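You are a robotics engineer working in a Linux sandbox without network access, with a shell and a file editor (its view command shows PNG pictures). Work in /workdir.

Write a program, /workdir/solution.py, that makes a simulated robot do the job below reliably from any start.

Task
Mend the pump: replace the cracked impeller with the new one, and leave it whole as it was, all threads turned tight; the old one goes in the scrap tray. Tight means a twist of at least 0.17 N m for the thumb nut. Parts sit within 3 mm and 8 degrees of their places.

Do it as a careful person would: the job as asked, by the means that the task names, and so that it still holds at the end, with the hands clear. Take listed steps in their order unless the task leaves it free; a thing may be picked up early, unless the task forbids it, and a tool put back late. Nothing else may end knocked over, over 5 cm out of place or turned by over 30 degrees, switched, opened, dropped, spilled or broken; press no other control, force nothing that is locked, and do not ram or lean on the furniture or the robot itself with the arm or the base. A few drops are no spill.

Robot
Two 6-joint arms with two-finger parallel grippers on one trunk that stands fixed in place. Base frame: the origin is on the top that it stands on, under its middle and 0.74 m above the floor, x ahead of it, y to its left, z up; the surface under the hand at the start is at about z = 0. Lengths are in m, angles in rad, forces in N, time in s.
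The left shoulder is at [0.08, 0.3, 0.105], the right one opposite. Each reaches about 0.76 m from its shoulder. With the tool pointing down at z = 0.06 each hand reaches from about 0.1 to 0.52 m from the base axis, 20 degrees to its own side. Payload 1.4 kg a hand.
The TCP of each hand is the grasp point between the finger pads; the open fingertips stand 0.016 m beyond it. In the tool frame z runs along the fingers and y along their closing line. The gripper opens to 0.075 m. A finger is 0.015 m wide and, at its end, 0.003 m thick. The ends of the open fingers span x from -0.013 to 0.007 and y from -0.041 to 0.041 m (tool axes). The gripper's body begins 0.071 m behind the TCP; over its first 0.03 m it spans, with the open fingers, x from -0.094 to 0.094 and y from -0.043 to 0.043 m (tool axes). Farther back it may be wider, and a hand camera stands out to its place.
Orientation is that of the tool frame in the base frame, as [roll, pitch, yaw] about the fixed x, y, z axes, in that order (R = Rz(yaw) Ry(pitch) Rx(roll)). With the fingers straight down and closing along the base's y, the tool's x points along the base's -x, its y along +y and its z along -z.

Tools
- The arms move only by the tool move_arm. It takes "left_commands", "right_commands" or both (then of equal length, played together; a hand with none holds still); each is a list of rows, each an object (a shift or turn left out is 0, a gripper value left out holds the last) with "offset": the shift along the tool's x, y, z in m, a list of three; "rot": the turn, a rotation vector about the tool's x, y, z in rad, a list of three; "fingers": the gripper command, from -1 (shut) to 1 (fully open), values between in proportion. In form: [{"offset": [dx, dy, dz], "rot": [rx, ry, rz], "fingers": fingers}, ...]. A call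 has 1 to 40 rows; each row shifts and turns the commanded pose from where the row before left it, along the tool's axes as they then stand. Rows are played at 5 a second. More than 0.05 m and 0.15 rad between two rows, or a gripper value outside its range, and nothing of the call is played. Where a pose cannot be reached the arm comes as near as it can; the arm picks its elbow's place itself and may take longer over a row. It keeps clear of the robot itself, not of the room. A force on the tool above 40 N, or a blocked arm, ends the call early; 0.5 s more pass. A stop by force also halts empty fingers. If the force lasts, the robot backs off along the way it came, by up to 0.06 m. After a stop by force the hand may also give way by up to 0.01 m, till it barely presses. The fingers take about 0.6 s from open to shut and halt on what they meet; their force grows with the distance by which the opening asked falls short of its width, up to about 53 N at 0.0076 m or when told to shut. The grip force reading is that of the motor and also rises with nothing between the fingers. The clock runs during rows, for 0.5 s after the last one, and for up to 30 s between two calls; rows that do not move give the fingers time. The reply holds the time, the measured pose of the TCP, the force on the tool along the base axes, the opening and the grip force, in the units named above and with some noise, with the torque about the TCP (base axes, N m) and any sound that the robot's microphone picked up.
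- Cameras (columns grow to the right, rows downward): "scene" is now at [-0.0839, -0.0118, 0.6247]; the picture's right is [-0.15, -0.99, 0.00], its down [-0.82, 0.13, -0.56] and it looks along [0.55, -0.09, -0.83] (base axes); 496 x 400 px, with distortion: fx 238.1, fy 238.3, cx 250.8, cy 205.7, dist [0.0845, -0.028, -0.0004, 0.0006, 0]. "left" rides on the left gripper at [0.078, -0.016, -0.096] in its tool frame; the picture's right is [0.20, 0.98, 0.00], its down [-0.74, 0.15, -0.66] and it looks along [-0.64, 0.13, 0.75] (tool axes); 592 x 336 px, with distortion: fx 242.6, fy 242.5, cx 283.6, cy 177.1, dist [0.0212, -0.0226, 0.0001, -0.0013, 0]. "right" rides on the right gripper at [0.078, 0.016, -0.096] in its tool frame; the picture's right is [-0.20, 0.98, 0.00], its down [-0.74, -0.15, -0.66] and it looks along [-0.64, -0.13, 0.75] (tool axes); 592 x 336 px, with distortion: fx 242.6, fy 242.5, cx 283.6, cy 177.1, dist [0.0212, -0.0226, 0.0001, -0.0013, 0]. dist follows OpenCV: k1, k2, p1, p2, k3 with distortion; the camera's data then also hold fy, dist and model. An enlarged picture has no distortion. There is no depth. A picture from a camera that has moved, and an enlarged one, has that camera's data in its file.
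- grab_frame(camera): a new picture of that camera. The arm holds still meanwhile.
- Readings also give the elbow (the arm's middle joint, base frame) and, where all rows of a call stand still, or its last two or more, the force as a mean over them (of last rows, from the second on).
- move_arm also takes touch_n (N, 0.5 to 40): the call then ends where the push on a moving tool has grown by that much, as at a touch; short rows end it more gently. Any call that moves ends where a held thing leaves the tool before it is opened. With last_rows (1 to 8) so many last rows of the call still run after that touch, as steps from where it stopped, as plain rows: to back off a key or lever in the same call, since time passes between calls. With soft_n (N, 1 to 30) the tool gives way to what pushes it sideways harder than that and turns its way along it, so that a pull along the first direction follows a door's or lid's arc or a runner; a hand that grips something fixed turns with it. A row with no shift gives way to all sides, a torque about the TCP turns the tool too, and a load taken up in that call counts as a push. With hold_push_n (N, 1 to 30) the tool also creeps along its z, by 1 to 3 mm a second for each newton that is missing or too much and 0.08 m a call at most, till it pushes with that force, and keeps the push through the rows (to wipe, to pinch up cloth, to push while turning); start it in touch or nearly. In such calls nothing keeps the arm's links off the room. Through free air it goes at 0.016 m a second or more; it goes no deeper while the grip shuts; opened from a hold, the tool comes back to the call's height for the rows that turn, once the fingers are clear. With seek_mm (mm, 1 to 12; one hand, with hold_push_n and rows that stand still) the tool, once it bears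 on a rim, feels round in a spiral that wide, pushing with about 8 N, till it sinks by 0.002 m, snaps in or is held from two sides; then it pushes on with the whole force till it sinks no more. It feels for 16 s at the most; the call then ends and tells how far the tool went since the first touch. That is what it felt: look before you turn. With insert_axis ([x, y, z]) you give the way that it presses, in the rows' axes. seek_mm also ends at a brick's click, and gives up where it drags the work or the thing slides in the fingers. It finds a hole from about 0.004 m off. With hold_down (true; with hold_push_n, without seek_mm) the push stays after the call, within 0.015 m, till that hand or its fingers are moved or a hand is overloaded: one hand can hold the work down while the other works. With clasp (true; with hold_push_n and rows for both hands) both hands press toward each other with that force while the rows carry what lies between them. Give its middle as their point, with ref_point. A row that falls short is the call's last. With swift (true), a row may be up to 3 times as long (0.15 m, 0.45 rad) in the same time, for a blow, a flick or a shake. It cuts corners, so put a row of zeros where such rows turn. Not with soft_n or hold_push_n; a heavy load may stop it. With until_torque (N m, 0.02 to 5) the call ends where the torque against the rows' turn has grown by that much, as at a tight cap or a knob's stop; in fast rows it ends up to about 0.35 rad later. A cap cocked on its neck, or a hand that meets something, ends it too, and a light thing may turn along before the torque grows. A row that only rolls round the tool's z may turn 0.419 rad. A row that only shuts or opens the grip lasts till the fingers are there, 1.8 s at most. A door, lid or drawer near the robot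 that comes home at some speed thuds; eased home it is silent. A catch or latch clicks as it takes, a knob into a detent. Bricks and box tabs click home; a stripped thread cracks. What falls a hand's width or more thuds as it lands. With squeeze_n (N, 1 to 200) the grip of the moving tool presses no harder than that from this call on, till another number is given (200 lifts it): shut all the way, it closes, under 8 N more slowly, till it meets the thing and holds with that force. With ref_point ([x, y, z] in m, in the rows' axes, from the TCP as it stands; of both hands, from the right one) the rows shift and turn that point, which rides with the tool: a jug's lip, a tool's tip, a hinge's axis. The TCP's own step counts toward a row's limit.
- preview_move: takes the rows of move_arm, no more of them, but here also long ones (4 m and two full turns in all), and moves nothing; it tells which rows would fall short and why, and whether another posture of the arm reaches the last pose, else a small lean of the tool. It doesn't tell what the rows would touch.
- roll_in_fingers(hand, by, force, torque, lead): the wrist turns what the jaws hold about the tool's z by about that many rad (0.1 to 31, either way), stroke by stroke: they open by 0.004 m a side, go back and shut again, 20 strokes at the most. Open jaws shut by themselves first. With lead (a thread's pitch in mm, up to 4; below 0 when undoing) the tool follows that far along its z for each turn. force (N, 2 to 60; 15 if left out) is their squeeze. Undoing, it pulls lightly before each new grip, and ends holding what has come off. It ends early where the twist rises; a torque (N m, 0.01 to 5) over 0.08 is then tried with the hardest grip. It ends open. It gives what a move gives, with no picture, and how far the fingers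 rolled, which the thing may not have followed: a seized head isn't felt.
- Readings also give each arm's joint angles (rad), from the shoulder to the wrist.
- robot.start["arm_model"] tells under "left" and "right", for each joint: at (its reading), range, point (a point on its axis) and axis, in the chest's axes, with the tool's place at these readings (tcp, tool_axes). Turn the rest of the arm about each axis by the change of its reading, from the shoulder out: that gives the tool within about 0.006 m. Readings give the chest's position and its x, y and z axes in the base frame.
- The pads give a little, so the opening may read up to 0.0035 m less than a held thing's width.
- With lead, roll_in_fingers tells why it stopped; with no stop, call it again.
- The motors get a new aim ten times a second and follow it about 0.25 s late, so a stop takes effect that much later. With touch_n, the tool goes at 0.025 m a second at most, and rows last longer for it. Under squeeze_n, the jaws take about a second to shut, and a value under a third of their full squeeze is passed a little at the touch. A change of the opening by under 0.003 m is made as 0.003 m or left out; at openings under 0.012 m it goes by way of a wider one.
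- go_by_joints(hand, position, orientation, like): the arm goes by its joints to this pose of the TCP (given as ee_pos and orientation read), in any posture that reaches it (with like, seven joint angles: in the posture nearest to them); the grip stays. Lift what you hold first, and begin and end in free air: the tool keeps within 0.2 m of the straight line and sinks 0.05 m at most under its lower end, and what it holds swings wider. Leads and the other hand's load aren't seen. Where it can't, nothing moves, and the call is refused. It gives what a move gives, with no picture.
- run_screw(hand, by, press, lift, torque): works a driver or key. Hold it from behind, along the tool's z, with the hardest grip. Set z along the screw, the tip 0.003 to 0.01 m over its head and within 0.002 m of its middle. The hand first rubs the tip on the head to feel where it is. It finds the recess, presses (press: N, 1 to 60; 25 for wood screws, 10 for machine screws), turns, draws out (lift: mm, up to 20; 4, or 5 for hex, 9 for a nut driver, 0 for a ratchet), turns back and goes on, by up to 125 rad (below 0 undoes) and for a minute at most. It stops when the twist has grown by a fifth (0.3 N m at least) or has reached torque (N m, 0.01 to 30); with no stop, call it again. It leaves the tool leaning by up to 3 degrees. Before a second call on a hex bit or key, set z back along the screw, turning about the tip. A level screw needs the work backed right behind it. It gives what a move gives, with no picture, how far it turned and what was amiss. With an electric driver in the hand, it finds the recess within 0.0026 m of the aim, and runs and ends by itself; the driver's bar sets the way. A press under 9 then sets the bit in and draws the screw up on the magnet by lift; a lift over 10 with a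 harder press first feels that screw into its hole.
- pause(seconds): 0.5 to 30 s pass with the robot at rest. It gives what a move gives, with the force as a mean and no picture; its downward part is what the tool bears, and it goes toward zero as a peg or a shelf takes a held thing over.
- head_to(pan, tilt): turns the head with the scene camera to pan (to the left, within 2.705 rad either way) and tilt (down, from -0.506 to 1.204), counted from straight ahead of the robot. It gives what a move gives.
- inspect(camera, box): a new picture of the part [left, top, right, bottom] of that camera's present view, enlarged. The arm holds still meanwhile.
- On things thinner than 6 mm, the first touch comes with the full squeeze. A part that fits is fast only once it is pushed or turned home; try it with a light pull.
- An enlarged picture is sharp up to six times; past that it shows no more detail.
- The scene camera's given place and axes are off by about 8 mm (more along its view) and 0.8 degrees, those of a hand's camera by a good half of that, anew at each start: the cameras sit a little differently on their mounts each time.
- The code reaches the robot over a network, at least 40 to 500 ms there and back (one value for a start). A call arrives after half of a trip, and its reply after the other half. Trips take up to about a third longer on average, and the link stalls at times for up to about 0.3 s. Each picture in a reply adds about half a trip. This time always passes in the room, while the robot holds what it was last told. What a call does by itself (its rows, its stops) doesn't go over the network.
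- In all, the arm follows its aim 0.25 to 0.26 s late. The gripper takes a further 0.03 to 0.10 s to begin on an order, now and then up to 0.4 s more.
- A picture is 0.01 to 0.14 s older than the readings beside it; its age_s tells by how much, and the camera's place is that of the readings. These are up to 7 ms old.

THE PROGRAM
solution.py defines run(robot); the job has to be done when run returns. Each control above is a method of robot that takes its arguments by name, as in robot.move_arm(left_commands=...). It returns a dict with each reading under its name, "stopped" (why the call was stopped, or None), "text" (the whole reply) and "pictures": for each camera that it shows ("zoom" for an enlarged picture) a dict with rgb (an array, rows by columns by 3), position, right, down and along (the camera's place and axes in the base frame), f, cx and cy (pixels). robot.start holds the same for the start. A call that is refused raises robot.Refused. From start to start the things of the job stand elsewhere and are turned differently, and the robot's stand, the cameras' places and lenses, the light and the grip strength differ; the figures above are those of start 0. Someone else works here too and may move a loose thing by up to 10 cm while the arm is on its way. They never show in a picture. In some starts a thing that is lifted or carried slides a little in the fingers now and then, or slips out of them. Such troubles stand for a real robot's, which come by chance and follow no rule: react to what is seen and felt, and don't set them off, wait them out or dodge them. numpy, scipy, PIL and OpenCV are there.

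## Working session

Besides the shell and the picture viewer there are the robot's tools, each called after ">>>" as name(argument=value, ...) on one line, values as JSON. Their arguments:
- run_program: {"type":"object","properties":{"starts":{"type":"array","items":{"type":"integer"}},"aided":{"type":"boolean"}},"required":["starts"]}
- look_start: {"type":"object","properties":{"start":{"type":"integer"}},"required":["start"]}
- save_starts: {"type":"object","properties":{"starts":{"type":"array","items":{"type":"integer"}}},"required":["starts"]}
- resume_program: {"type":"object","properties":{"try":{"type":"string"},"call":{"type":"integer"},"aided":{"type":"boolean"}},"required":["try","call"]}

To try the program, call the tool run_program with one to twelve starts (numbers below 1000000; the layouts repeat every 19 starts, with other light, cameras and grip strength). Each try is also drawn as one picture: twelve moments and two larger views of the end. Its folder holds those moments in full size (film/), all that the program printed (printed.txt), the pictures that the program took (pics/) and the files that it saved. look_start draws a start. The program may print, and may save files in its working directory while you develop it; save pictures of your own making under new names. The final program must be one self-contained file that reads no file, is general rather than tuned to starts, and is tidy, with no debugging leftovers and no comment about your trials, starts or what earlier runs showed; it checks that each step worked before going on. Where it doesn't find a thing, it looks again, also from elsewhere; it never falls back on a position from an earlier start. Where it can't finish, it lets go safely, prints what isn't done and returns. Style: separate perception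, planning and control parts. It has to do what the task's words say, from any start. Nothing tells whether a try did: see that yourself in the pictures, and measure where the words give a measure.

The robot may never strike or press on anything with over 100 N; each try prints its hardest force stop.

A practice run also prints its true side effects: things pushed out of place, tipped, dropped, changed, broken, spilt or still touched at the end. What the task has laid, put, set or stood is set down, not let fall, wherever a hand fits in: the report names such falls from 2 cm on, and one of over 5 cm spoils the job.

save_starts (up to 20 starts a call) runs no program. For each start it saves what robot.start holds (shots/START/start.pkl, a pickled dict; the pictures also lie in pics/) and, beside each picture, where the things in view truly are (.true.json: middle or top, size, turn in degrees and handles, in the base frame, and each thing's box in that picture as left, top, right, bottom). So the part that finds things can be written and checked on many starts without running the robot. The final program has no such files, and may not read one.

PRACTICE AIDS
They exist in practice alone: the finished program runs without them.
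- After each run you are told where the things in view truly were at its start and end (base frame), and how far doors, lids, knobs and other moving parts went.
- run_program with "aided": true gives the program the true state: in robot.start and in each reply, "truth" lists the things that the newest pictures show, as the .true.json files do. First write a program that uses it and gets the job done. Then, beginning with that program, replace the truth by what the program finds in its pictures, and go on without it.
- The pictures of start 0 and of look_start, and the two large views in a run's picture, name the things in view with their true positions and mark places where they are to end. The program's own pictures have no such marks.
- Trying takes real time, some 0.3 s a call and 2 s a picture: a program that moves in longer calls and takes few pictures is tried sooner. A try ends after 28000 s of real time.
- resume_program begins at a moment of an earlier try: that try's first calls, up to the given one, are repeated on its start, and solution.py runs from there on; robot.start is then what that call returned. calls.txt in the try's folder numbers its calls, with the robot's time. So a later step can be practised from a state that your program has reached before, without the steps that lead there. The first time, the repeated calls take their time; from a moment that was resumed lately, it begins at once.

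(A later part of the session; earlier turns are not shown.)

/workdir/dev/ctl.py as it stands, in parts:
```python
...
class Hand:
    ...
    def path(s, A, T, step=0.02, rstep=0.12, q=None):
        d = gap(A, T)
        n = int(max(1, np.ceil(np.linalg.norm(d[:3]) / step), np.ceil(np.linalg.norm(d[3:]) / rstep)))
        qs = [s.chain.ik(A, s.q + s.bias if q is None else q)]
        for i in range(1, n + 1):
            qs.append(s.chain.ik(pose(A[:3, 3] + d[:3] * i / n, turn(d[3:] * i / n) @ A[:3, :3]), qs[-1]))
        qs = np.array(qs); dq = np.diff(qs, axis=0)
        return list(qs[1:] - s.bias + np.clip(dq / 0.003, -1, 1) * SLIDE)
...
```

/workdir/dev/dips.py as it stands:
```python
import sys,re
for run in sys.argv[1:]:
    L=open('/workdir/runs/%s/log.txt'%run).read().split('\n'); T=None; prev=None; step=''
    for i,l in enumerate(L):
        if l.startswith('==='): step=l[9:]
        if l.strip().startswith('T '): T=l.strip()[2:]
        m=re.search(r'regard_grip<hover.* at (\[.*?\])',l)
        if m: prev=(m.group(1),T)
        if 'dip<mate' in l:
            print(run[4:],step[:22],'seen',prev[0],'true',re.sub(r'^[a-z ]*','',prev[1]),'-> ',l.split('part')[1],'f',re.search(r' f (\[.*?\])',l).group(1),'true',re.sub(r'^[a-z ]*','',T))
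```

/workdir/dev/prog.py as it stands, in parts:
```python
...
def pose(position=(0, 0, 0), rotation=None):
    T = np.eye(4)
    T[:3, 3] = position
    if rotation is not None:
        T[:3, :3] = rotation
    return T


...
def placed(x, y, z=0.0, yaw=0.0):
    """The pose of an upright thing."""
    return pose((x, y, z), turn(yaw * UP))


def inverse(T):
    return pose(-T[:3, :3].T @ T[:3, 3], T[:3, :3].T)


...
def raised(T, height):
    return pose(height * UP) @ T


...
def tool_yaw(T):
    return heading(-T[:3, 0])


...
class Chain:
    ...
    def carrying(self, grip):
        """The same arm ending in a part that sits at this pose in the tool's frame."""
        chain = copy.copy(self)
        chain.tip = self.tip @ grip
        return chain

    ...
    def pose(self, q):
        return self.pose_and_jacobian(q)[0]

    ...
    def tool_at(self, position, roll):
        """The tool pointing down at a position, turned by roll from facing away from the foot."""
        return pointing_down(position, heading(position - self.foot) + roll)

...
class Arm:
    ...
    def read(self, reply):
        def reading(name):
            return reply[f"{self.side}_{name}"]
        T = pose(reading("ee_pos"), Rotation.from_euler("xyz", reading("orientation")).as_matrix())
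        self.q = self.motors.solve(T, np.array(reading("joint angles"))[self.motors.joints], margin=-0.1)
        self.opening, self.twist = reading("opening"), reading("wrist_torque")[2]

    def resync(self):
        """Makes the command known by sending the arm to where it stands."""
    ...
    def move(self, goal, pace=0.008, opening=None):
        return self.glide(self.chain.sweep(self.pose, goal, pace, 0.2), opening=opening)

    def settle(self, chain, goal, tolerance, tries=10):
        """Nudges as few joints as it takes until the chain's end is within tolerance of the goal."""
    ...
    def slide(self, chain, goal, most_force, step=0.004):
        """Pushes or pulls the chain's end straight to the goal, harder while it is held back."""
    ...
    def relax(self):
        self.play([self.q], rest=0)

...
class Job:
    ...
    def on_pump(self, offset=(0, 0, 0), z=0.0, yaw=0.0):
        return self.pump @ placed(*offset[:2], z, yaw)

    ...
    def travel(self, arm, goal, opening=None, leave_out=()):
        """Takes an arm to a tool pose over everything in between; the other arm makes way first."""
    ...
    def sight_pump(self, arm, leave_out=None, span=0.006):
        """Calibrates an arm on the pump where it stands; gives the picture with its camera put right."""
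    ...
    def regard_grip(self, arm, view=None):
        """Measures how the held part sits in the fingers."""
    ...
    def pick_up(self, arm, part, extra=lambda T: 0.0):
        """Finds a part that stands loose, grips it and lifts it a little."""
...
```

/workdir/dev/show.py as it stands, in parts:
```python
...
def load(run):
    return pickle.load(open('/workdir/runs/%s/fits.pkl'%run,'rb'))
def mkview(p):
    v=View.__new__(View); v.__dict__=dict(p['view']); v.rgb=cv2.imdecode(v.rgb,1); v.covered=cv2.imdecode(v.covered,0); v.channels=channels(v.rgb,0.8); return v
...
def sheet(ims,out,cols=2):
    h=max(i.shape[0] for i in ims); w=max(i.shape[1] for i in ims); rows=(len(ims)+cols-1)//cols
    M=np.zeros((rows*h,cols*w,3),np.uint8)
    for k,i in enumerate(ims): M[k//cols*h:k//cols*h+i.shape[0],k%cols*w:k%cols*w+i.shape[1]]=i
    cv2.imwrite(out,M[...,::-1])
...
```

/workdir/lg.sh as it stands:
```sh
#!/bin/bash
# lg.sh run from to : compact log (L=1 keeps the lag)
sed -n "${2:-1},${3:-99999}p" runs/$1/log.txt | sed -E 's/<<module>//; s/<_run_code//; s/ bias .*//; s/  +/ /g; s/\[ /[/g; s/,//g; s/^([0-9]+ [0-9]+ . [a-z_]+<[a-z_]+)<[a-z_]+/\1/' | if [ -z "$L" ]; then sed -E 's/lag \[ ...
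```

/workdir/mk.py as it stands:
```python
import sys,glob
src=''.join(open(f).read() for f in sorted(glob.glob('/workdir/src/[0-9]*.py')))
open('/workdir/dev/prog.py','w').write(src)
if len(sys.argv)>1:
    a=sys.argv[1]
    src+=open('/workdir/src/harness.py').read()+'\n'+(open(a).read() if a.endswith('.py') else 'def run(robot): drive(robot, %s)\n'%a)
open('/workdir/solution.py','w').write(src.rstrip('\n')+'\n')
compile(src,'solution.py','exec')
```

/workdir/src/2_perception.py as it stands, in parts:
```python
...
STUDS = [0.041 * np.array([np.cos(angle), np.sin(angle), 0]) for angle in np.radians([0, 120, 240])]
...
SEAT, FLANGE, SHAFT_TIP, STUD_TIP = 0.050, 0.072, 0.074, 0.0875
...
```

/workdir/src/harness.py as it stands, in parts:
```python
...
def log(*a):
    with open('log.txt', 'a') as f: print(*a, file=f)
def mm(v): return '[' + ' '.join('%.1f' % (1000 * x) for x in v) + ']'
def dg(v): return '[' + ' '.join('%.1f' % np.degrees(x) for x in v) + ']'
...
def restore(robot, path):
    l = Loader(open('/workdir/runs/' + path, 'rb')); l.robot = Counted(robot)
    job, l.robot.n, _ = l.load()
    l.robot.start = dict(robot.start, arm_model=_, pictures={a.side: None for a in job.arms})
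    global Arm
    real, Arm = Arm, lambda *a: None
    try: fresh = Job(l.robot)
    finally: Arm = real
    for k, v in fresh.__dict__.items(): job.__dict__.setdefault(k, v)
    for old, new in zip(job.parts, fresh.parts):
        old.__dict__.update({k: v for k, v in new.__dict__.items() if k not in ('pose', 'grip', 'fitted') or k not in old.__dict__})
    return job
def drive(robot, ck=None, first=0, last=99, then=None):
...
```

```bash
cd /workdir && cat > /tmp/e6.py <<'EOF'
def run(robot):
    def then(job):
        arm, nut, stud = job.worker, job.nuts[1], STUDS[1]
        job.pick_up(arm, nut)
        contact = job.on_pump(stud, STUD_TIP)
        for roll in (1.8, 0.3):
            contact = placed(*contact[:3, 3], tool_yaw(arm.chain.tool_at(contact[:3, 3], roll)))
            job.travel(arm, raised(contact, 0.012) @ inverse(nut.grip))
            for aside, push, wide in (((.0025, 0), 3, 5), ((0, .0025), 3, 5), ((-.0025, 0), 3, 5), ((0, -.0025), 3, 5), ((0, 0), 3, 5)):
                log('--- TRIAL', roll, aside, push, wide)
                arm.resync()
                job.regard_grip(arm, job.sight_pump(arm))
                chain = arm.chain.carrying(nut.grip)
                goal = raised(pose((*aside, 0)) @ contact, 0.003)
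                arm.move(goal @ inverse(nut.grip), 0.005)
                arm.settle(chain, goal, (0.001, 0.001, 0.002, 0.02, 0.02, 0.1), tries=3)
                arm.relax()
                t = job.robot.last['time_s']
                r = job.robot.move_arm(**{arm.side + '_commands': [{}] * 5}, hold_push_n=push, seek_mm=wide)
                arm.read(r)
                log('SEEK took', r['time_s'] - t, 'part', mm(chain.pose(arm.q)[:3, 3] - contact[:3, 3]), dg(chain.pose(arm.q)[:2, 2]), r[arm.side + '_wrist_force'], arm.opening)
                arm.resync()
                log('after resync', mm(chain.pose(arm.q)[:3, 3] - contact[:3, 3]))
                arm.slide(chain, raised(chain.pose(arm.q), 0.016), 8)
    drive(robot, ck='024_start16/ck_8.pkl', first=99, then=then)
EOF
python mk.py /tmp/e6.py
```

```text
(no output)
```

>>> resume_program(try="024_start16", call=405, aided=true)

```text
start 16: the program crashed; ended at 624 s after 0 calls; force stops 0; side effects: none; picture: runs/025_start16/film.png
truly, at the start (base frame, m): new impeller middle [0.382, -0.011, 0.019], turned -169.0 degrees; pump cover middle [0.28, 0.052, 0.085], turned -90.0 degrees; thumb nut middle [0.321, 0.052, 0.084], turned -90.0 degrees; thumb nut middle [0.259, 0.088, 0.084], turned -90.0 degrees; thumb nut middle [0.26, 0.016, 0.084], turned -90.0 degrees; scrap top [0.222, -0.123, 0.004], turned -93.0 degrees; scrap tray middle [0.222, -0.123, 0.014], turned -93.0 degrees; pump leaflet middle [0.535, 0.036, 0.133], turned -89.0 degrees
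truly, at the end (base frame, m): new impeller middle [0.28, 0.052, 0.07], turned -89.0 degrees; pump cover middle [0.28, 0.051, 0.085], turned -90.0 degrees; thumb nut middle [0.321, 0.052, 0.084], turned 94.0 degrees; thumb nut middle [0.169, -0.002, 0.008], turned -43.0 degrees; thumb nut middle [0.169, 0.117, 0.008], turned -70.0 degrees; cracked impeller middle [0.223, -0.121, 0.023], turned -175.0 degrees; scrap top [0.222, -0.123, 0.004], turned -93.0 degrees; pump leaflet middle [0.535, 0.036, 0.133], turned -89.0 degrees; scrap tray middle [0.222, -0.123, 0.014], turned -93.0 degrees
Traceback (most recent call last):
  File "solution.py", line 1546, in run
    drive(robot, ck='024_start16/ck_8.pkl', first=99, then=then)
    ~~~~~^^^^^^^^^^^^^^^^^^^^^^^^^^^^^^^^^^^^^^^^^^^^^^^^^^^^^^^
  File "solution.py", line 1512, in drive
    job = restore(robot, ck) if ck else Job(Counted(robot))
          ~~~~~~~^^^^^^^^^^^
  File "solution.py", line 1505, in restore
    try: fresh = Job(l.robot)
                 ~~~^^^^^^^^^
  File "solution.py", line 956, in __init__
    self.head, self.arms = Head(robot), [Arm(robot, side) for side in ("left", "right")]
                           ~~~~^^^^^^^
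  File "solution.py", line 890, in __init__
    self.lens = View(robot.start["pictures"]["scene"])
                     ~~~~~~~~~~~~~~~~~~~~~~~^^^^^^^^^
KeyError: 'scene'
```

```bash
cd /workdir && python - <<'EOF'
s=open('src/harness.py').read()
s=s.replace("""    global Arm
    real, Arm = Arm, lambda *a: None
    try: fresh = Job(l.robot)
    finally: Arm = real""","""    global Arm, Head
    real = Arm, Head; Arm = Head = lambda *a: None
    try: fresh = Job(l.robot)
    finally: Arm, Head = real""")
open('src/harness.py','w').write(s)
EOF
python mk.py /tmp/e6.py
```

```text
(no output)
```

>>> resume_program(try="024_start16", call=405, aided=true)

```text
start 16: the program ran to its end; ended at 881 s after 140 calls; force stops 0; side effects: ip nut1 is still touched; picture: runs/026_start16/film.png
truly, at the start (base frame, m): new impeller middle [0.382, -0.011, 0.019], turned -169.0 degrees; pump cover middle [0.28, 0.052, 0.085], turned -90.0 degrees; thumb nut middle [0.321, 0.052, 0.084], turned -90.0 degrees; thumb nut middle [0.259, 0.088, 0.084], turned -90.0 degrees; thumb nut middle [0.26, 0.016, 0.084], turned -90.0 degrees; scrap top [0.222, -0.123, 0.004], turned -93.0 degrees; scrap tray middle [0.222, -0.123, 0.014], turned -93.0 degrees; pump leaflet middle [0.535, 0.036, 0.133], turned -89.0 degrees
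truly, at the end (base frame, m): pump cover middle [0.28, 0.051, 0.085], turned -90.0 degrees; thumb nut middle [0.321, 0.052, 0.084], turned 94.0 degrees; thumb nut middle [0.259, 0.087, 0.09], turned -15.0 degrees; thumb nut middle [0.169, 0.117, 0.008], turned -70.0 degrees; cracked impeller middle [0.223, -0.121, 0.023], turned -175.0 degrees; scrap top [0.222, -0.123, 0.004], turned -93.0 degrees; scrap tray middle [0.222, -0.123, 0.014], turned -93.0 degrees; pump leaflet middle [0.535, 0.036, 0.133], turned -89.0 degrees
```

```bash
cd /workdir && W=260 ./lg.sh 026_start16 | grep -v "fit \|corrected\|settle<\|slide<\|relax<slide" | sed -n 8,100p
```

```text
406 627 l travel<pick_up [157.0 0.7 64.9] [-0.0 -0.4] roll 0.01 f [-0.7 -0.6 0.9] mz 0.05 w 0.0426
408 629 l travel<pick_up [164.8 -0.8 40.2] [0.2 -0.2] roll 0.01 f [0.3 0.1 2.6] mz 0.02 w 0.0426
410 630 l move<come_down_on [165.3 0.3 34.8] [-0.0 0.0] roll 0.00 f [0.5 -0.3 0.1] mz 0.03 w 0.0426
413 634 l move<come_down_on [165.9 0.1 23.7] [0.1 -0.2] roll 0.00 f [0.5 0.2 1.3] mz 0.0 w 0.0426
 T thumb nut (0.168 -0.003 0.008) -43.0 0
414 635 l shut<close_on [164.7 -0.5 24.0] [0.1 -0.2] roll 0.01 f [0.0 0.9 -0.5] mz -0.03 w 0.0216
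 T thumb nut (0.167 -0.003 0.019) -43.0 1
415 637 l move<pick_up [163.7 0.3 35.9] [-0.0 0.3] roll 0.01 f [1.3 0.3 -1.2] mz -0.02 w 0.0216 part [163.6 0.5 11.5]
 T thumb nut (0.256 0.085 0.107) 84.0 0
416 640 l travel<then [254.7 91.5 121.2] [0.2 0.2] roll 1.81 f [0.8 -1.9 1.2] mz -0.01 w 0.0216 part [254.8 91.6 96.8]
--- TRIAL 1.8 (0.0025 0) 3 5
 T thumb nut (0.26 0.087 0.098) 84.0 1
419 642 l move<then [257.9 92.7 112.1] [-0.3 0.3] roll 1.79 f [-0.6 0.1 0.0] mz 0.02 w 0.0216 part [257.7 92.9 88.5]
 T thumb nut (0.26 0.085 0.098) 86.0 0
421 644 l relax<then [258.2 90.9 112.9] [-0.2 0.2] roll 1.82 f [0.4 -0.2 0.4] mz -0.01 w 0.0216 part [258.0 91.0 89.3]
 T thumb nut (0.259 0.088 0.09) 86.0 0
!! 422 move_arm stopped in row 5 (left hand): it sank and bears again or is held from two sides; the commanded pose is now the measured one the left tool went since the first touch: [-0.0005 0.0017 -0.0054] stopped in row 5 (left hand): it sank and bears again
SEEK took 2.699999999999932 part [0.9 2.1 -6.1] [0.4 -0.4] [-0.2 0.1 -0.3] 0.0216
after resync [1.0 1.9 -6.2]
 T thumb nut (0.26 0.086 0.098) 86.0 1
 T thumb nut (0.26 0.086 0.104) 86.0 1
 T thumb nut (0.259 0.088 0.104) 86.0 0
 T thumb nut (0.259 0.086 0.111) 86.0 1
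--- TRIAL 1.8 (0 0.0025) 3 5
 T thumb nut (0.257 0.09 0.098) 85.0 0
432 657 l move<then [255.2 94.7 112.5] [0.2 0.7] roll 1.80 f [1.1 -0.5 -0.3] mz 0.02 w 0.0216 part [255.1 95.1 88.8]
 T thumb nut (0.258 0.088 0.098) 86.0 0
434 658 l relax<then [255.7 93.5 112.9] [0.0 0.5] roll 1.83 f [1.0 -0.7 0.2] mz 0.02 w 0.0216 part [255.5 93.8 89.1]
 T thumb nut (0.259 0.088 0.09) 88.0 0
!! 435 move_arm None the left tool went since the first touch: [-0.0001 0.0005 -0.0017]
SEEK took 18.0 part [2.0 3.0 -8.9] [-0.6 3.4] [3.1 -3.7 6.5] 0.0218
after resync [1.7 1.3 -8.4]
 T thumb nut (0.26 0.087 0.096) 88.0 1
 T thumb nut (0.261 0.086 0.1) 88.0 1
 T thumb nut (0.26 0.087 0.104) 88.0 1
 T thumb nut (0.26 0.087 0.105) 88.0 1
--- TRIAL 1.8 (-0.0025 0) 3 5
 T thumb nut (0.257 0.087 0.098) 86.0 2
445 686 l move<then [254.2 91.4 111.4] [0.7 -1.2] roll 1.81 f [0.9 -0.2 0.6] mz 0.0 w 0.0218 part [254.0 90.5 90.4]
446 687 l relax<then [254.4 91.8 111.1] [0.6 -1.1] roll 1.81 f [0.1 1.3 -0.2] mz -0.02 w 0.0218 part [254.2 90.9 90.1]
 T thumb nut (0.259 0.088 0.09) 84.0 0
!! 447 move_arm stopped in row 5 (left hand): it sank and bears again or is held from two sides; the commanded pose is now the measured one the left tool went since the first touch: [0.0012 0.0009 -0.0052] stopped in row 5 (left hand): it sank and bears again 
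SEEK took 10.300000000000068 part [-0.3 0.4 -6.2] [1.3 -0.7] [0.3 -0.4 0.1] 0.0216
after resync [0.1 0.7 -6.1]
 T thumb nut (0.26 0.086 0.096) 84.0 1
 T thumb nut (0.259 0.087 0.101) 84.0 1
 T thumb nut (0.26 0.086 0.106) 84.0 1
--- TRIAL 1.8 (0 -0.0025) 3 5
 T thumb nut (0.258 0.085 0.098) 85.0 1
456 706 l move<then [255.5 89.7 110.9] [0.4 -0.3] roll 1.81 f [2.5 -0.3 0.2] mz -0.02 w 0.0216 part [255.5 89.9 89.5]
 T thumb nut (0.258 0.084 0.099) 86.0 1
458 708 l relax<then [255.9 89.1 112.0] [0.5 -0.6] roll 1.83 f [0.5 -0.9 0.2] mz -0.01 w 0.0216 part [255.9 89.2 90.5]
 T thumb nut (0.26 0.073 0.084) 86.0 1
!! 459 move_arm stopped in row 5 (left hand): it sank and bears again or is held from two sides; the commanded pose is now the measured one the left tool went since the first touch: [0.0014 -0.0104 -0.0119] stopped in row 5 (left hand): it sank and bears again
SEEK took 10.799999999999955 part [0.5 -13.0 -12.4] [0.5 0.5] [0.0 -0.4 1.3] 0.0216
after resync [0.6 -13.0 -12.3]
 T thumb nut (0.26 0.073 0.086) 86.0 1
 T thumb nut (0.26 0.073 0.089) 86.0 1
 T thumb nut (0.259 0.074 0.091) 86.0 0
 T thumb nut (0.259 0.074 0.094) 86.0 1
 T thumb nut (0.259 0.074 0.097) 86.0 1
 T thumb nut (0.259 0.074 0.098) 86.0 0
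 T thumb nut (0.259 0.074 0.099) 86.0 1
 T thumb nut (0.259 0.073 0.102) 85.0 1
--- TRIAL 1.8 (0 0) 3 5
 T thumb nut (0.257 0.085 0.098) 84.0 1
472 732 l move<then [255.8 91.7 110.5] [0.2 0.1] roll 1.80 f [1.6 -1.0 0.5] mz 0.04 w 0.0216 part [255.7 91.7 89.2]
473 732 l relax<then [255.3 91.4 109.8] [0.1 0.1] roll 1.80 f [0.2 -0.3 0.7] mz 0.0 w 0.0216 part [255.2 91.4 88.5]
 T thumb nut (0.259 0.088 0.09) 83.0 0
!! 474 move_arm stopped in row 5 (left hand): it sank and bears again or is held from two sides; the commanded pose is now the measured one the left tool went since the first touch: [0.0014 0.0027 -0.0059] stopped in row 5 (left hand): it sank and bears again 
SEEK took 8.200000000000045 part [1.3 2.2 -6.6] [-0.2 0.4] [1.2 -0.9 0.1] 0.0216
after resync [1.2 2.1 -6.6]
 T thumb nut (0.261 0.085 0.098) 83.0 1
 T thumb nut (0.26 0.087 0.102) 83.0 0
 T thumb nut (0.26 0.087 0.106) 83.0 0
 T thumb nut (0.257 0.086 0.107) -3.0 1
481 750 l travel<then [256.1 91.3 119.5] [-0.3 -0.3] roll 0.30 f [1.7 -1.9 0.3] mz 0.04 w 0.0216 part [256.0 91.3 98.2]
--- TRIAL 0.3 (0.0025 0) 3 5
 T thumb nut (0.258 0.085 0.107) -3.0 1
 T thumb nut (0.258 0.087 0.098) -4.0 1
484 752 l move<then [256.6 91.7 110.5] [-0.1 -0.8] roll 0.30 f [1.5 -1.3 1.2] mz 0.02 w 0.0216 part [256.6 91.5 89.1]
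 T thumb nut (0.26 0.087 0.099) -5.0 1
486 754 l relax<then [257.5 91.3 111.3] [0.3 -1.1] roll 0.27 f [-0.1 -0.2 -0.1] mz -0.01 w 0.0216 part [257.7 91.0 89.8]
 T thumb nut (0.26 0.088 0.09) -7.0 0
!! 487 move_arm None the left tool went since the first touch: [-0.0002 0.0001 -0.0009]
SEEK took 18.0 part [2.2 0.7 -7.4] [-1.8 0.9] [0.2 -3.1 4.0] 0.0216
after resync [2.2 0.4 -7.2]
 T thumb nut (0.259 0.088 0.091) -7.0 0
 T thumb nut (0.259 0.088 0.094) -7.0 0
 T thumb nut (0.259 0.088 0.096) -7.0 0
 T thumb nut (0.259 0.088 0.099) -7.0 0
 T thumb nut (0.259 0.088 0.101) -7.0 0
 T thumb nut (0.259 0.088 0.103) -7.0 0
```

```bash
cd /workdir && cat dev/show.py; W=200 ./lg.sh 026_start16 | grep "fit \|TRIAL\|SEEK" | head -50
```

```text
"""python dev/show.py run out idx... : draws the fits of a run"""
import sys,pickle
sys.path.insert(0,'/workdir/dev')
from prog import *
def load(run):
    return pickle.load(open('/workdir/runs/%s/fits.pkl'%run,'rb'))
def mkview(p):
    v=View.__new__(View); v.__dict__=dict(p['view']); v.rgb=cv2.imdecode(v.rgb,1); v.covered=cv2.imdecode(v.covered,0); v.channels=channels(v.rgb,0.8); return v
def mkshape(p): return Shape([np.frombuffer(p['edges'],EDGE).copy()],p['posts'],p['solids'])
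def draw(v,shape,T,label='',S=2,guess=None):
    im=cv2.resize(v.rgb,None,fx=S,fy=S,interpolation=cv2.INTER_CUBIC)
    cs,_=cv2.findContours(cv2.resize(v.covered,None,fx=S,fy=S,interpolation=cv2.INTER_NEAREST),cv2.RETR_LIST,cv2.CHAIN_APPROX_NONE)
    cv2.drawContours(im,cs,-1,(0,128,255),1)
    if shape is not None:
        sh,px,n=shape.seen(v,inverse(v.pose)@T)
        if len(px):
            off,cl=nearest_edges(v,px,n,sh['sign'],2)
            for p,o,c in zip(px,off,cl): cv2.circle(im,tuple(np.round((p+.5)*S-.5).astype(int)),1,(0,255,0) if abs(o)<1 and c>.3 else (255,0,0),-1)
    cv2.putText(im,label,(5,20),0,.6,(255,255,255),2)
    return im
def sheet(ims,out,cols=2):
    h=max(i.shape[0] for i in ims); w=max(i.shape[1] for i in ims); rows=(len(ims)+cols-1)//cols
    M=np.zeros((rows*h,cols*w,3),np.uint8)
    for k,i in enumerate(ims): M[k//cols*h:k//cols*h+i.shape[0],k%cols*w:k%cols*w+i.shape[1]]=i
    cv2.imwrite(out,M[...,::-1])
if __name__=='__main__':
    P=load(sys.argv[1]); ims=[]; idx=list(map(int,sys.argv[3:]))
    for k in idx:
        p=P[k]; v=mkview(p); sh=mkshape(p)
        if p['k'].get('squash'): sh=sh.mapped(squashing(*p['k']['squash']))
        ims.append(draw(v,sh,p['fit'],'%d %s %.2f'%(k,p['tag'],p['support']),S=1.5 if len(idx)<=4 else 1))
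    sheet(ims,sys.argv[2],2 if len(idx)<=6 else 3)
 fit 0 pick_up<then 0.98 64 at [166.8 0.1 0.0] by [5.3 -0.2 -0.7] [-0.0 0.0 -0.0] 0.1s
 fit 1 pick_up<then 0.80 64 at [168.1 0.5 -0.4] by [1.2 0.4 -0.4] [-0.2 -0.1 0.0] 0.1s
--- TRIAL 1.8 (0.0025 0) 3 5
 fit 2 sight_pump<then 0.71 213 at [277.7 56.7 -0.0] by [1.0 0.7 -0.0] [0.0 -0.1 0.5] 0.1s
 fit 3 regard_grip<then 1.00 44 at [253.8 91.0 97.5] by [-0.1 0.1 0.7] [0.1 0.1 -0.0] 0.0s
SEEK took 2.699999999999932 part [0.9 2.1 -6.1] [0.4 -0.4] [-0.2 0.1 -0.3] 0.0216
--- TRIAL 1.8 (0 0.0025) 3 5
 fit 4 sight_pump<then 0.73 214 at [276.4 55.6 0.2] by [-0.3 -0.3 0.2] [0.1 -0.1 -0.1] 0.1s
 fit 5 regard_grip<then 1.00 35 at [257.2 91.8 101.4] by [-0.1 0.1 -0.1] [-0.2 0.4 -0.0] 0.0s
SEEK took 18.0 part [2.0 3.0 -8.9] [-0.6 3.4] [3.1 -3.7 6.5] 0.0218
--- TRIAL 1.8 (-0.0025 0) 3 5
 fit 6 sight_pump<then 0.72 208 at [277.4 56.4 0.1] by [0.7 0.4 0.1] [-0.0 -0.1 0.2] 0.1s
 fit 7 regard_grip<then 1.00 41 at [257.9 91.2 97.1] by [-0.3 -0.5 2.7] [1.6 0.3 -0.0] 0.0s
SEEK took 10.300000000000068 part [-0.3 0.4 -6.2] [1.3 -0.7] [0.3 -0.4 0.1] 0.0216
--- TRIAL 1.8 (0 -0.0025) 3 5
 fit 8 sight_pump<then 0.73 208 at [276.4 56.0 -0.1] by [-0.3 0.1 -0.1] [0.0 0.1 -0.0] 0.1s
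 fit 9 regard_grip<then 1.00 43 at [257.5 91.9 97.0] by [0.3 0.7 -0.4] [-0.8 -0.1 0.0] 0.0s
SEEK took 10.799999999999955 part [0.5 -13.0 -12.4] [0.5 0.5] [0.0 -0.4 1.3] 0.0216
--- TRIAL 1.8 (0 0) 3 5
 fit 10 sight_pump<then 0.67 235 at [276.4 55.2 0.3] by [-0.3 -0.8 0.3] [-0.1 0.1 -0.0] 0.1s
 fit 11 regard_grip<then 1.00 43 at [256.8 78.6 93.3] by [0.0 -0.3 0.1] [-0.5 -0.2 0.0] 0.0s
SEEK took 8.200000000000045 part [1.3 2.2 -6.6] [-0.2 0.4] [1.2 -0.9 0.1] 0.0216
--- TRIAL 0.3 (0.0025 0) 3 5
 fit 12 sight_pump<then 0.62 198 at [277.2 57.9 -0.7] by [0.5 2.0 -0.7] [0.3 -0.0 -0.6] 0.0s
 fit 13 regard_grip<then 1.00 44 at [255.4 89.6 98.3] by [0.1 -0.0 -0.2] [0.6 0.3 -0.0] 0.0s
SEEK took 18.0 part [2.2 0.7 -7.4] [-1.8 0.9] [0.2 -3.1 4.0] 0.0216
--- TRIAL 0.3 (0 0.0025) 3 5
 fit 14 sight_pump<then 0.60 197 at [277.1 55.5 0.3] by [0.4 -0.5 0.3] [0.0 -0.1 0.0] 0.0s
 fit 15 regard_grip<then 1.00 43 at [258.3 91.6 95.3] by [0.6 -0.4 -0.2] [-0.1 1.5 -0.0] 0.0s
SEEK took 11.400000000000091 part [1.9 0.6 -7.0] [-1.7 -2.1] [0.9 0.2 -1.0] 0.0218
--- TRIAL 0.3 (-0.0025 0) 3 5
 fit 16 sight_pump<then 0.63 193 at [276.4 56.0 -0.2] by [-0.3 0.1 -0.2] [0.0 0.1 -0.1] 0.0s
 fit 17 regard_grip<then 1.00 43 at [258.2 91.5 96.8] by [-0.7 0.0 0.2] [-1.1 1.1 0.0] 0.0s
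SEEK took 17.59999999999991 part [-4.0 -4.4 -1.4] [-2.1 -1.3] [2.6 -0.1 6.4] 0.0216
--- TRIAL 0.3 (0 -0.0025) 3 5
 fit 18 sight_pump<then 0.61 199 at [276.9 55.9 0.1] by [0.2 -0.1 0.1] [-0.1 -0.0 0.0] 0.0s
 fit 19 regard_grip<then 1.00 43 at [252.9 88.3 103.0] by [-0.4 0.1 0.6] [0.1 0.0 0.0] 0.0s
SEEK took 9.5 part [1.1 1.1 -6.2] [0.4 0.1] [0.3 0.6 -0.6] 0.0216
--- TRIAL 0.3 (0 0) 3 5
 fit 20 sight_pump<then 0.65 191 at [276.9 56.2 0.2] by [0.2 0.2 0.2] [0.1 -0.0 0.1] 0.0s
 fit 21 regard_grip<then 1.00 43 at [257.0 92.1 95.9] by [-0.2 0.1 0.1] [0.1 0.3 -0.0] 0.0s
SEEK took 18.200000000000045 part [0.9 1.0 -8.1] [5.6 -3.4] [-1.8 2.8 6.8] 0.0212
```

```bash
cd /workdir && python dev/show.py 026_start16 /tmp/a.png 2 3 14 15
```

```text
(no output)
```

View /tmp/a.png

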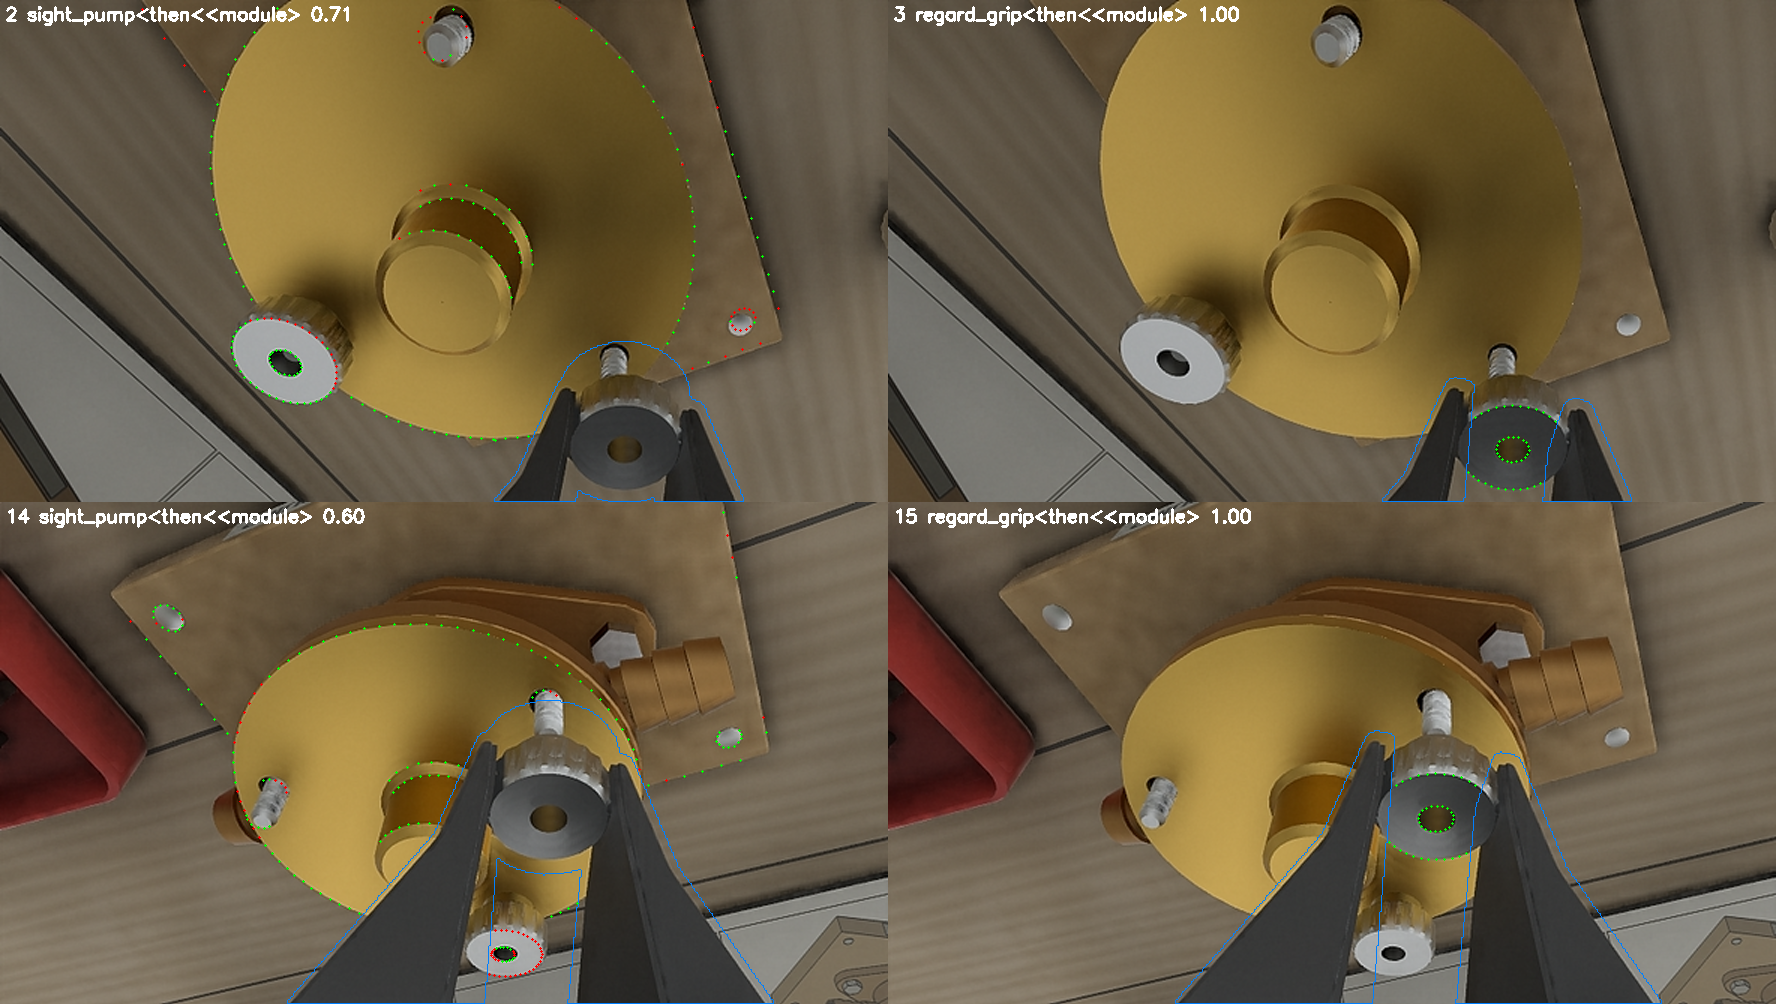

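```bash
cd /workdir && python dev/dips.py 024_start4 024_start11 024_start16 2>&1 | cut -c1-150 | head -40; python - <<'EOF'
import sys; sys.path.insert(0,'dev')
from show import *
P=load('026_start16'); ims=[]
for k,c in ((2,(296,25)),(2,(410,245)),(14,(178,200)),(14,(365,140))):
    v=mkview(P[k]); x,y=c; y=max(y,35)
    ims.append(cv2.resize(v.rgb[y-35:y+35,x-45:x+45],None,fx=6,fy=6,interpolation=cv2.INTER_CUBIC))
sheet(ims,'/tmp/a.png',2)
EOF
```

```text
start4 6 fit the new impeller seen [284.6 53.7 76.5] true (0.279, 0.051, 0.099) 91.0 1 ->   [282.7 55.0 70.9] f [-2.2, 1.6, 2.2] true (0.277, 0.052, 0
start4 6 fit the new impeller seen [281.7 55.5 75.2] true (0.275, 0.053, 0.097) 90.0 2 ->   [279.8 57.3 71.0] f [-1.7, 1.3, 2.1] true (0.274, 0.054, 0
start4 6 fit the new impeller seen [285.7 53.5 74.6] true (0.279, 0.05, 0.097) 90.0 2 ->   [285.2 54.9 69.1] f [-0.4, 0.2, 2.0] true (0.278, 0.051, 0.
start4 7 put the cover on seen [283.8 54.0 91.7] true (0.279, 0.053, 0.104) -99.0 1 ->   [281.5 55.7 88.2] f [-2.2, 2.1, -0.5] true (0.277, 0.055, 0.1
start4 7 put the cover on seen [284.3 53.9 91.0] true (0.28, 0.053, 0.104) -98.0 1 ->   [283.0 55.0 87.8] f [-1.6, 1.6, -0.4] true (0.279, 0.054, 0.10
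start4 7 put the cover on seen [285.3 54.6 93.6] true (0.28, 0.053, 0.106) -99.0 1 ->   [283.5 56.0 87.9] f [0.3, 1.1, 0.0] true (0.279, 0.055, 0.101)
start4 7 put the cover on seen [284.2 55.1 90.8] true (0.279, 0.054, 0.104) -100.0 1 ->   [282.7 56.6 88.0] f [-0.4, 1.5, 1.5] true (0.279, 0.054, 0.1
start4 7 put the cover on seen [283.7 54.1 91.1] true (0.278, 0.053, 0.104) -99.0 0 ->   [282.6 54.8 87.7] f [0.0, -0.4, 1.1] true (0.278, 0.053, 0.10
start4 7 put the cover on seen [283.7 52.8 90.7] true (0.278, 0.051, 0.103) -98.0 2 ->   [282.2 54.2 88.5] f [-1.0, 1.5, 0.5] true (0.277, 0.052, 0.10
start4 7 put the cover on seen [284.3 52.7 92.7] true (0.279, 0.051, 0.105) -98.0 1 ->   [282.6 53.8 87.7] f [-0.5, 1.2, 0.4] true (0.278, 0.052, 0.10
start4 7 put the cover on seen [285.0 54.1 92.1] true (0.279, 0.052, 0.105) -98.0 2 ->   [283.3 55.7 87.6] f [-1.3, 1.5, 0.0] true (0.278, 0.054, 0.10
start11 6 fit the new impeller seen [279.5 10.6 74.8] true (0.279, 0.0, 0.097) 90.0 2 ->   [278.6 10.0 69.0] f [-1.9, -3.7, -0.9] true (0.279, 0.0, 0.
start11 7 put the cover on seen [279.0 10.7 92.0] true (0.281, 0.002, 0.104) -77.0 1 ->   [278.8 10.7 87.9] f [-0.8, 1.0, 1.1] true (0.281, 0.003, 0.1
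start11 7 put the cover on seen [279.0 10.7 91.6] true (0.281, 0.002, 0.104) -81.0 1 ->   [279.6 11.1 88.1] f [-2.3, 3.1, -1.8] true (0.281, 0.002, 0.
start11 7 put the cover on seen [279.2 11.2 92.5] true (0.281, 0.003, 0.105) -81.0 0 ->   [279.8 11.7 88.3] f [1.5, 0.5, 2.6] true (0.281, 0.003, 0.10
start11 7 put the cover on seen [278.2 11.3 91.8] true (0.281, 0.003, 0.104) -81.0 1 ->   [278.4 11.1 88.0] f [-3.5, 2.6, -1.1] true (0.281, 0.003, 0.
start11 7 put the cover on seen [277.5 10.9 92.3] true (0.28, 0.002, 0.105) -81.0 0 ->   [277.1 11.0 88.2] f [-1.8, 3.3, -1.8] true (0.28, 0.002, 0.10
start11 7 put the cover on seen [277.9 8.8 93.6] true (0.28, 0.0, 0.106) -81.0 0 ->   [278.3 9.0 88.3] f [-2.5, 2.0, -0.9] true (0.28, 0.0, 0.101) -81
start11 7 put the cover on seen [278.4 8.9 91.2] true (0.281, 0.0, 0.103) -81.0 1 ->   [278.0 8.8 88.1] f [-1.8, 1.4, 0.7] true (0.281, 0.0, 0.101) -8
start11 7 put the cover on seen [280.0 8.8 92.2] true (0.282, 0.0, 0.104) -81.0 0 ->   [279.5 8.5 88.3] f [-3.0, 2.1, -0.5] true (0.282, 0.0, 0.101) -
start16 6 fit the new impeller seen [277.9 55.8 74.7] true (0.278, 0.053, 0.096) -90.0 2 ->   [277.2 56.3 68.7] f [-0.9, 1.5, 1.7] true (0.279, 0.052,
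start16 7 put the cover on seen [274.8 56.1 90.3] true (0.278, 0.052, 0.103) -90.0 2 ->   [273.9 55.8 88.1] f [-0.1, 1.6, 0.5] true (0.277, 0.052, 0.1
start16 7 put the cover on seen [276.8 56.6 91.6] true (0.28, 0.052, 0.104) -89.0 1 ->   [276.1 56.3 84.2] f [0.0, 0.7, -1.6] true (0.28, 0.052, 0.097
start16 8 screw on thumb nut 1 seen [317.5 56.5 91.5] true (0.319, 0.053, 0.101) 94.0 2 ->   [318.0 57.0 80.2] f [0.5, 1.2, 0.3] true (0.321, 0.052, 0
start16 9 screw on thumb nut 2 seen [256.7 91.9 93.0] true (0.259, 0.087, 0.102) 101.0 2 ->   [254.5 91.5 86.3] f [-1.5, 1.7, 3.3] true (0.257, 0.086,
start16 9 screw on thumb nut 2 seen [255.7 91.7 93.6] true (0.258, 0.087, 0.102) 101.0 2 ->   [253.7 91.4 86.6] f [-1.3, 0.9, 4.0] true (0.258, 0.087,
start16 9 screw on thumb nut 2 seen [255.3 91.7 90.9] true (0.258, 0.087, 0.099) 101.0 2 ->   [253.3 91.4 87.2] f [-1.3, 1.7, 3.7] true (0.257, 0.087,
start16 9 screw on thumb nut 2 seen [253.9 92.9 88.6] true (0.256, 0.088, 0.096) 99.0 2 ->   [252.8 91.4 87.9] f [-1.3, 2.3, 3.9] true (0.256, 0.088, 
start16 9 screw on thumb nut 2 seen [254.1 92.0 91.5] true (0.256, 0.087, 0.099) 99.0 3 ->   [251.7 92.3 87.5] f [-1.3, 3.3, 3.0] true (0.255, 0.088, 
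start16 9 screw on thumb nut 2 seen [253.5 89.8 91.9] true (0.256, 0.085, 0.1) 101.0 3 ->   [251.1 89.9 87.0] f [-2.2, 2.5, 4.6] true (0.254, 0.086, 0
start16 9 screw on thumb nut 2 seen [254.2 91.6 88.3] true (0.257, 0.087, 0.096) 99.0 3 ->   [252.6 90.2 86.9] f [-0.9, 0.8, 4.6] true (0.255, 0.085, 
start16 9 screw on thumb nut 2 seen [254.7 90.7 89.7] true (0.257, 0.086, 0.097) 99.0 3 ->   [251.8 89.0 87.0] f [-0.5, 1.0, 2.9] true (0.255, 0.084, 
```

View /tmp/a.png

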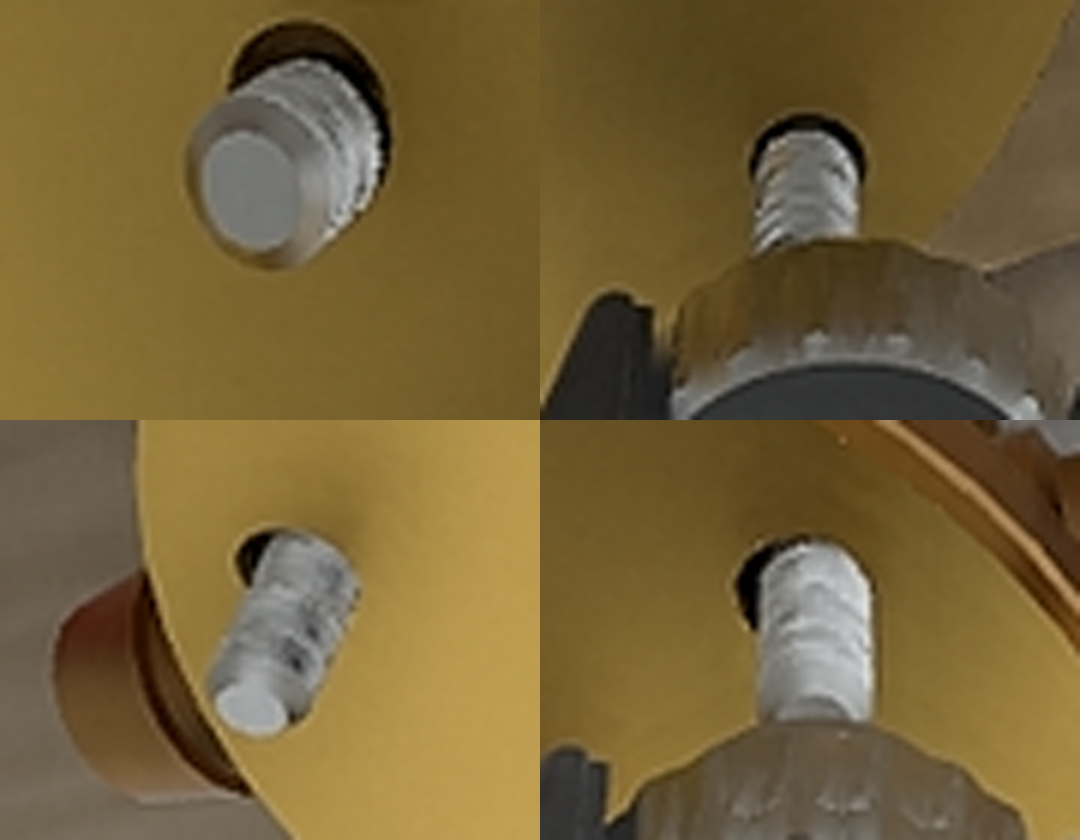

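```bash
cd /workdir && grep -h "cracked" runs/024_start{4,11,16}/log.txt | grep " T " | awk '{k=$4 $5 $6; print}' | grep "0.07)" | head -4; ls runs/024_start4/pics | tail -30 | tr '\n' ' '; cat /tmp/e5.py; cat dev/ck.py
```

```text
      T cracked impeller (0.28, 0.052, 0.07) -90.0 0
      T cracked impeller (0.28, 0.002, 0.07) -90.0 0
      T cracked impeller (0.28, 0.052, 0.07) -90.0 0
508_zoom.json 508_zoom.png 511_zoom.json 511_zoom.png 515_zoom.json 515_zoom.png 523_zoom.json 523_zoom.png 530_zoom.json 530_zoom.png 537_zoom.json 537_zoom.png 541_zoom.json 541_zoom.png 547_zoom.json 547_zoom.png 550_zoom.json 550_zoom.png 553_zoom.json 553_zoom.png 560_zoom.json 560_zoom.png 567_zoom.json 567_zoom.png 574_zoom.json 574_zoom.png 581_zoom.json 581_zoom.png 588_zoom.json 588_zoom.png def tiles(job):
    for x, y in itertools.product((.17, .38), (-.26, 0, .26)):
        job.head.look(np.array(list(itertools.product((x - .13, x + .13), (y - .15, y + .15), [0.]))))
_steps = Job.steps
def steps(job):
    s = _steps(job); name, f = s[6]
    s[6] = (name, lambda: (job.go_home(job.worker), tiles(job), f()))
    return s
Job.steps = steps
def run(robot): drive(robot)
import sys,pickle,types
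sys.path.insert(0,'/workdir/dev')
from prog import *
np.set_printoptions(precision=4,suppress=True,linewidth=200)
CLASSES = {c.__name__: c for c in (Job, Arm, Head, Part, Chain, Block, Shape, View)}
class L(pickle.Unpickler):
    def persistent_load(s,k): return None if k=='robot' else CLASSES[k]
def ck(path): return L(open('/workdir/runs/'+path,'rb')).load()[0]
```

```bash
cd /workdir && python - <<'EOF'
import glob,json,numpy as np,cv2
ims=[]
for r in (4,11,16):
    fs=[f for f in sorted(glob.glob(f'runs/024_start{r}/pics/*_zoom.json')) if json.load(open(f))['position'][2]>.5]
    print(r,[f.split('/')[-1] for f in fs])
    for f in [fs[-5],fs[-2]]:
        im=cv2.imread(f[:-5]+'.png'); ims.append(im); print(im.shape, json.load(open(f))['f'])
import sys; sys.path.insert(0,'dev')
from show import sheet
sheet([i[...,::-1] for i in ims],'/tmp/a.png',3)
EOF
```

```text
4 ['002_zoom.json', '003_zoom.json', '004_zoom.json', '262_zoom.json', '263_zoom.json', '264_zoom.json', '265_zoom.json', '266_zoom.json', '267_zoom.json']
(394, 496, 3) 1015.7
(394, 496, 3) 1163.0
11 ['002_zoom.json', '003_zoom.json', '004_zoom.json', '256_zoom.json', '257_zoom.json', '258_zoom.json', '259_zoom.json', '260_zoom.json', '261_zoom.json']
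(394, 496, 3) 797.0
(394, 496, 3) 1148.4
16 ['002_zoom.json', '003_zoom.json', '004_zoom.json', '252_zoom.json', '253_zoom.json', '254_zoom.json', '256_zoom.json', '257_zoom.json', '258_zoom.json']
(394, 496, 3) 761.8
(394, 496, 3) 998.3
```

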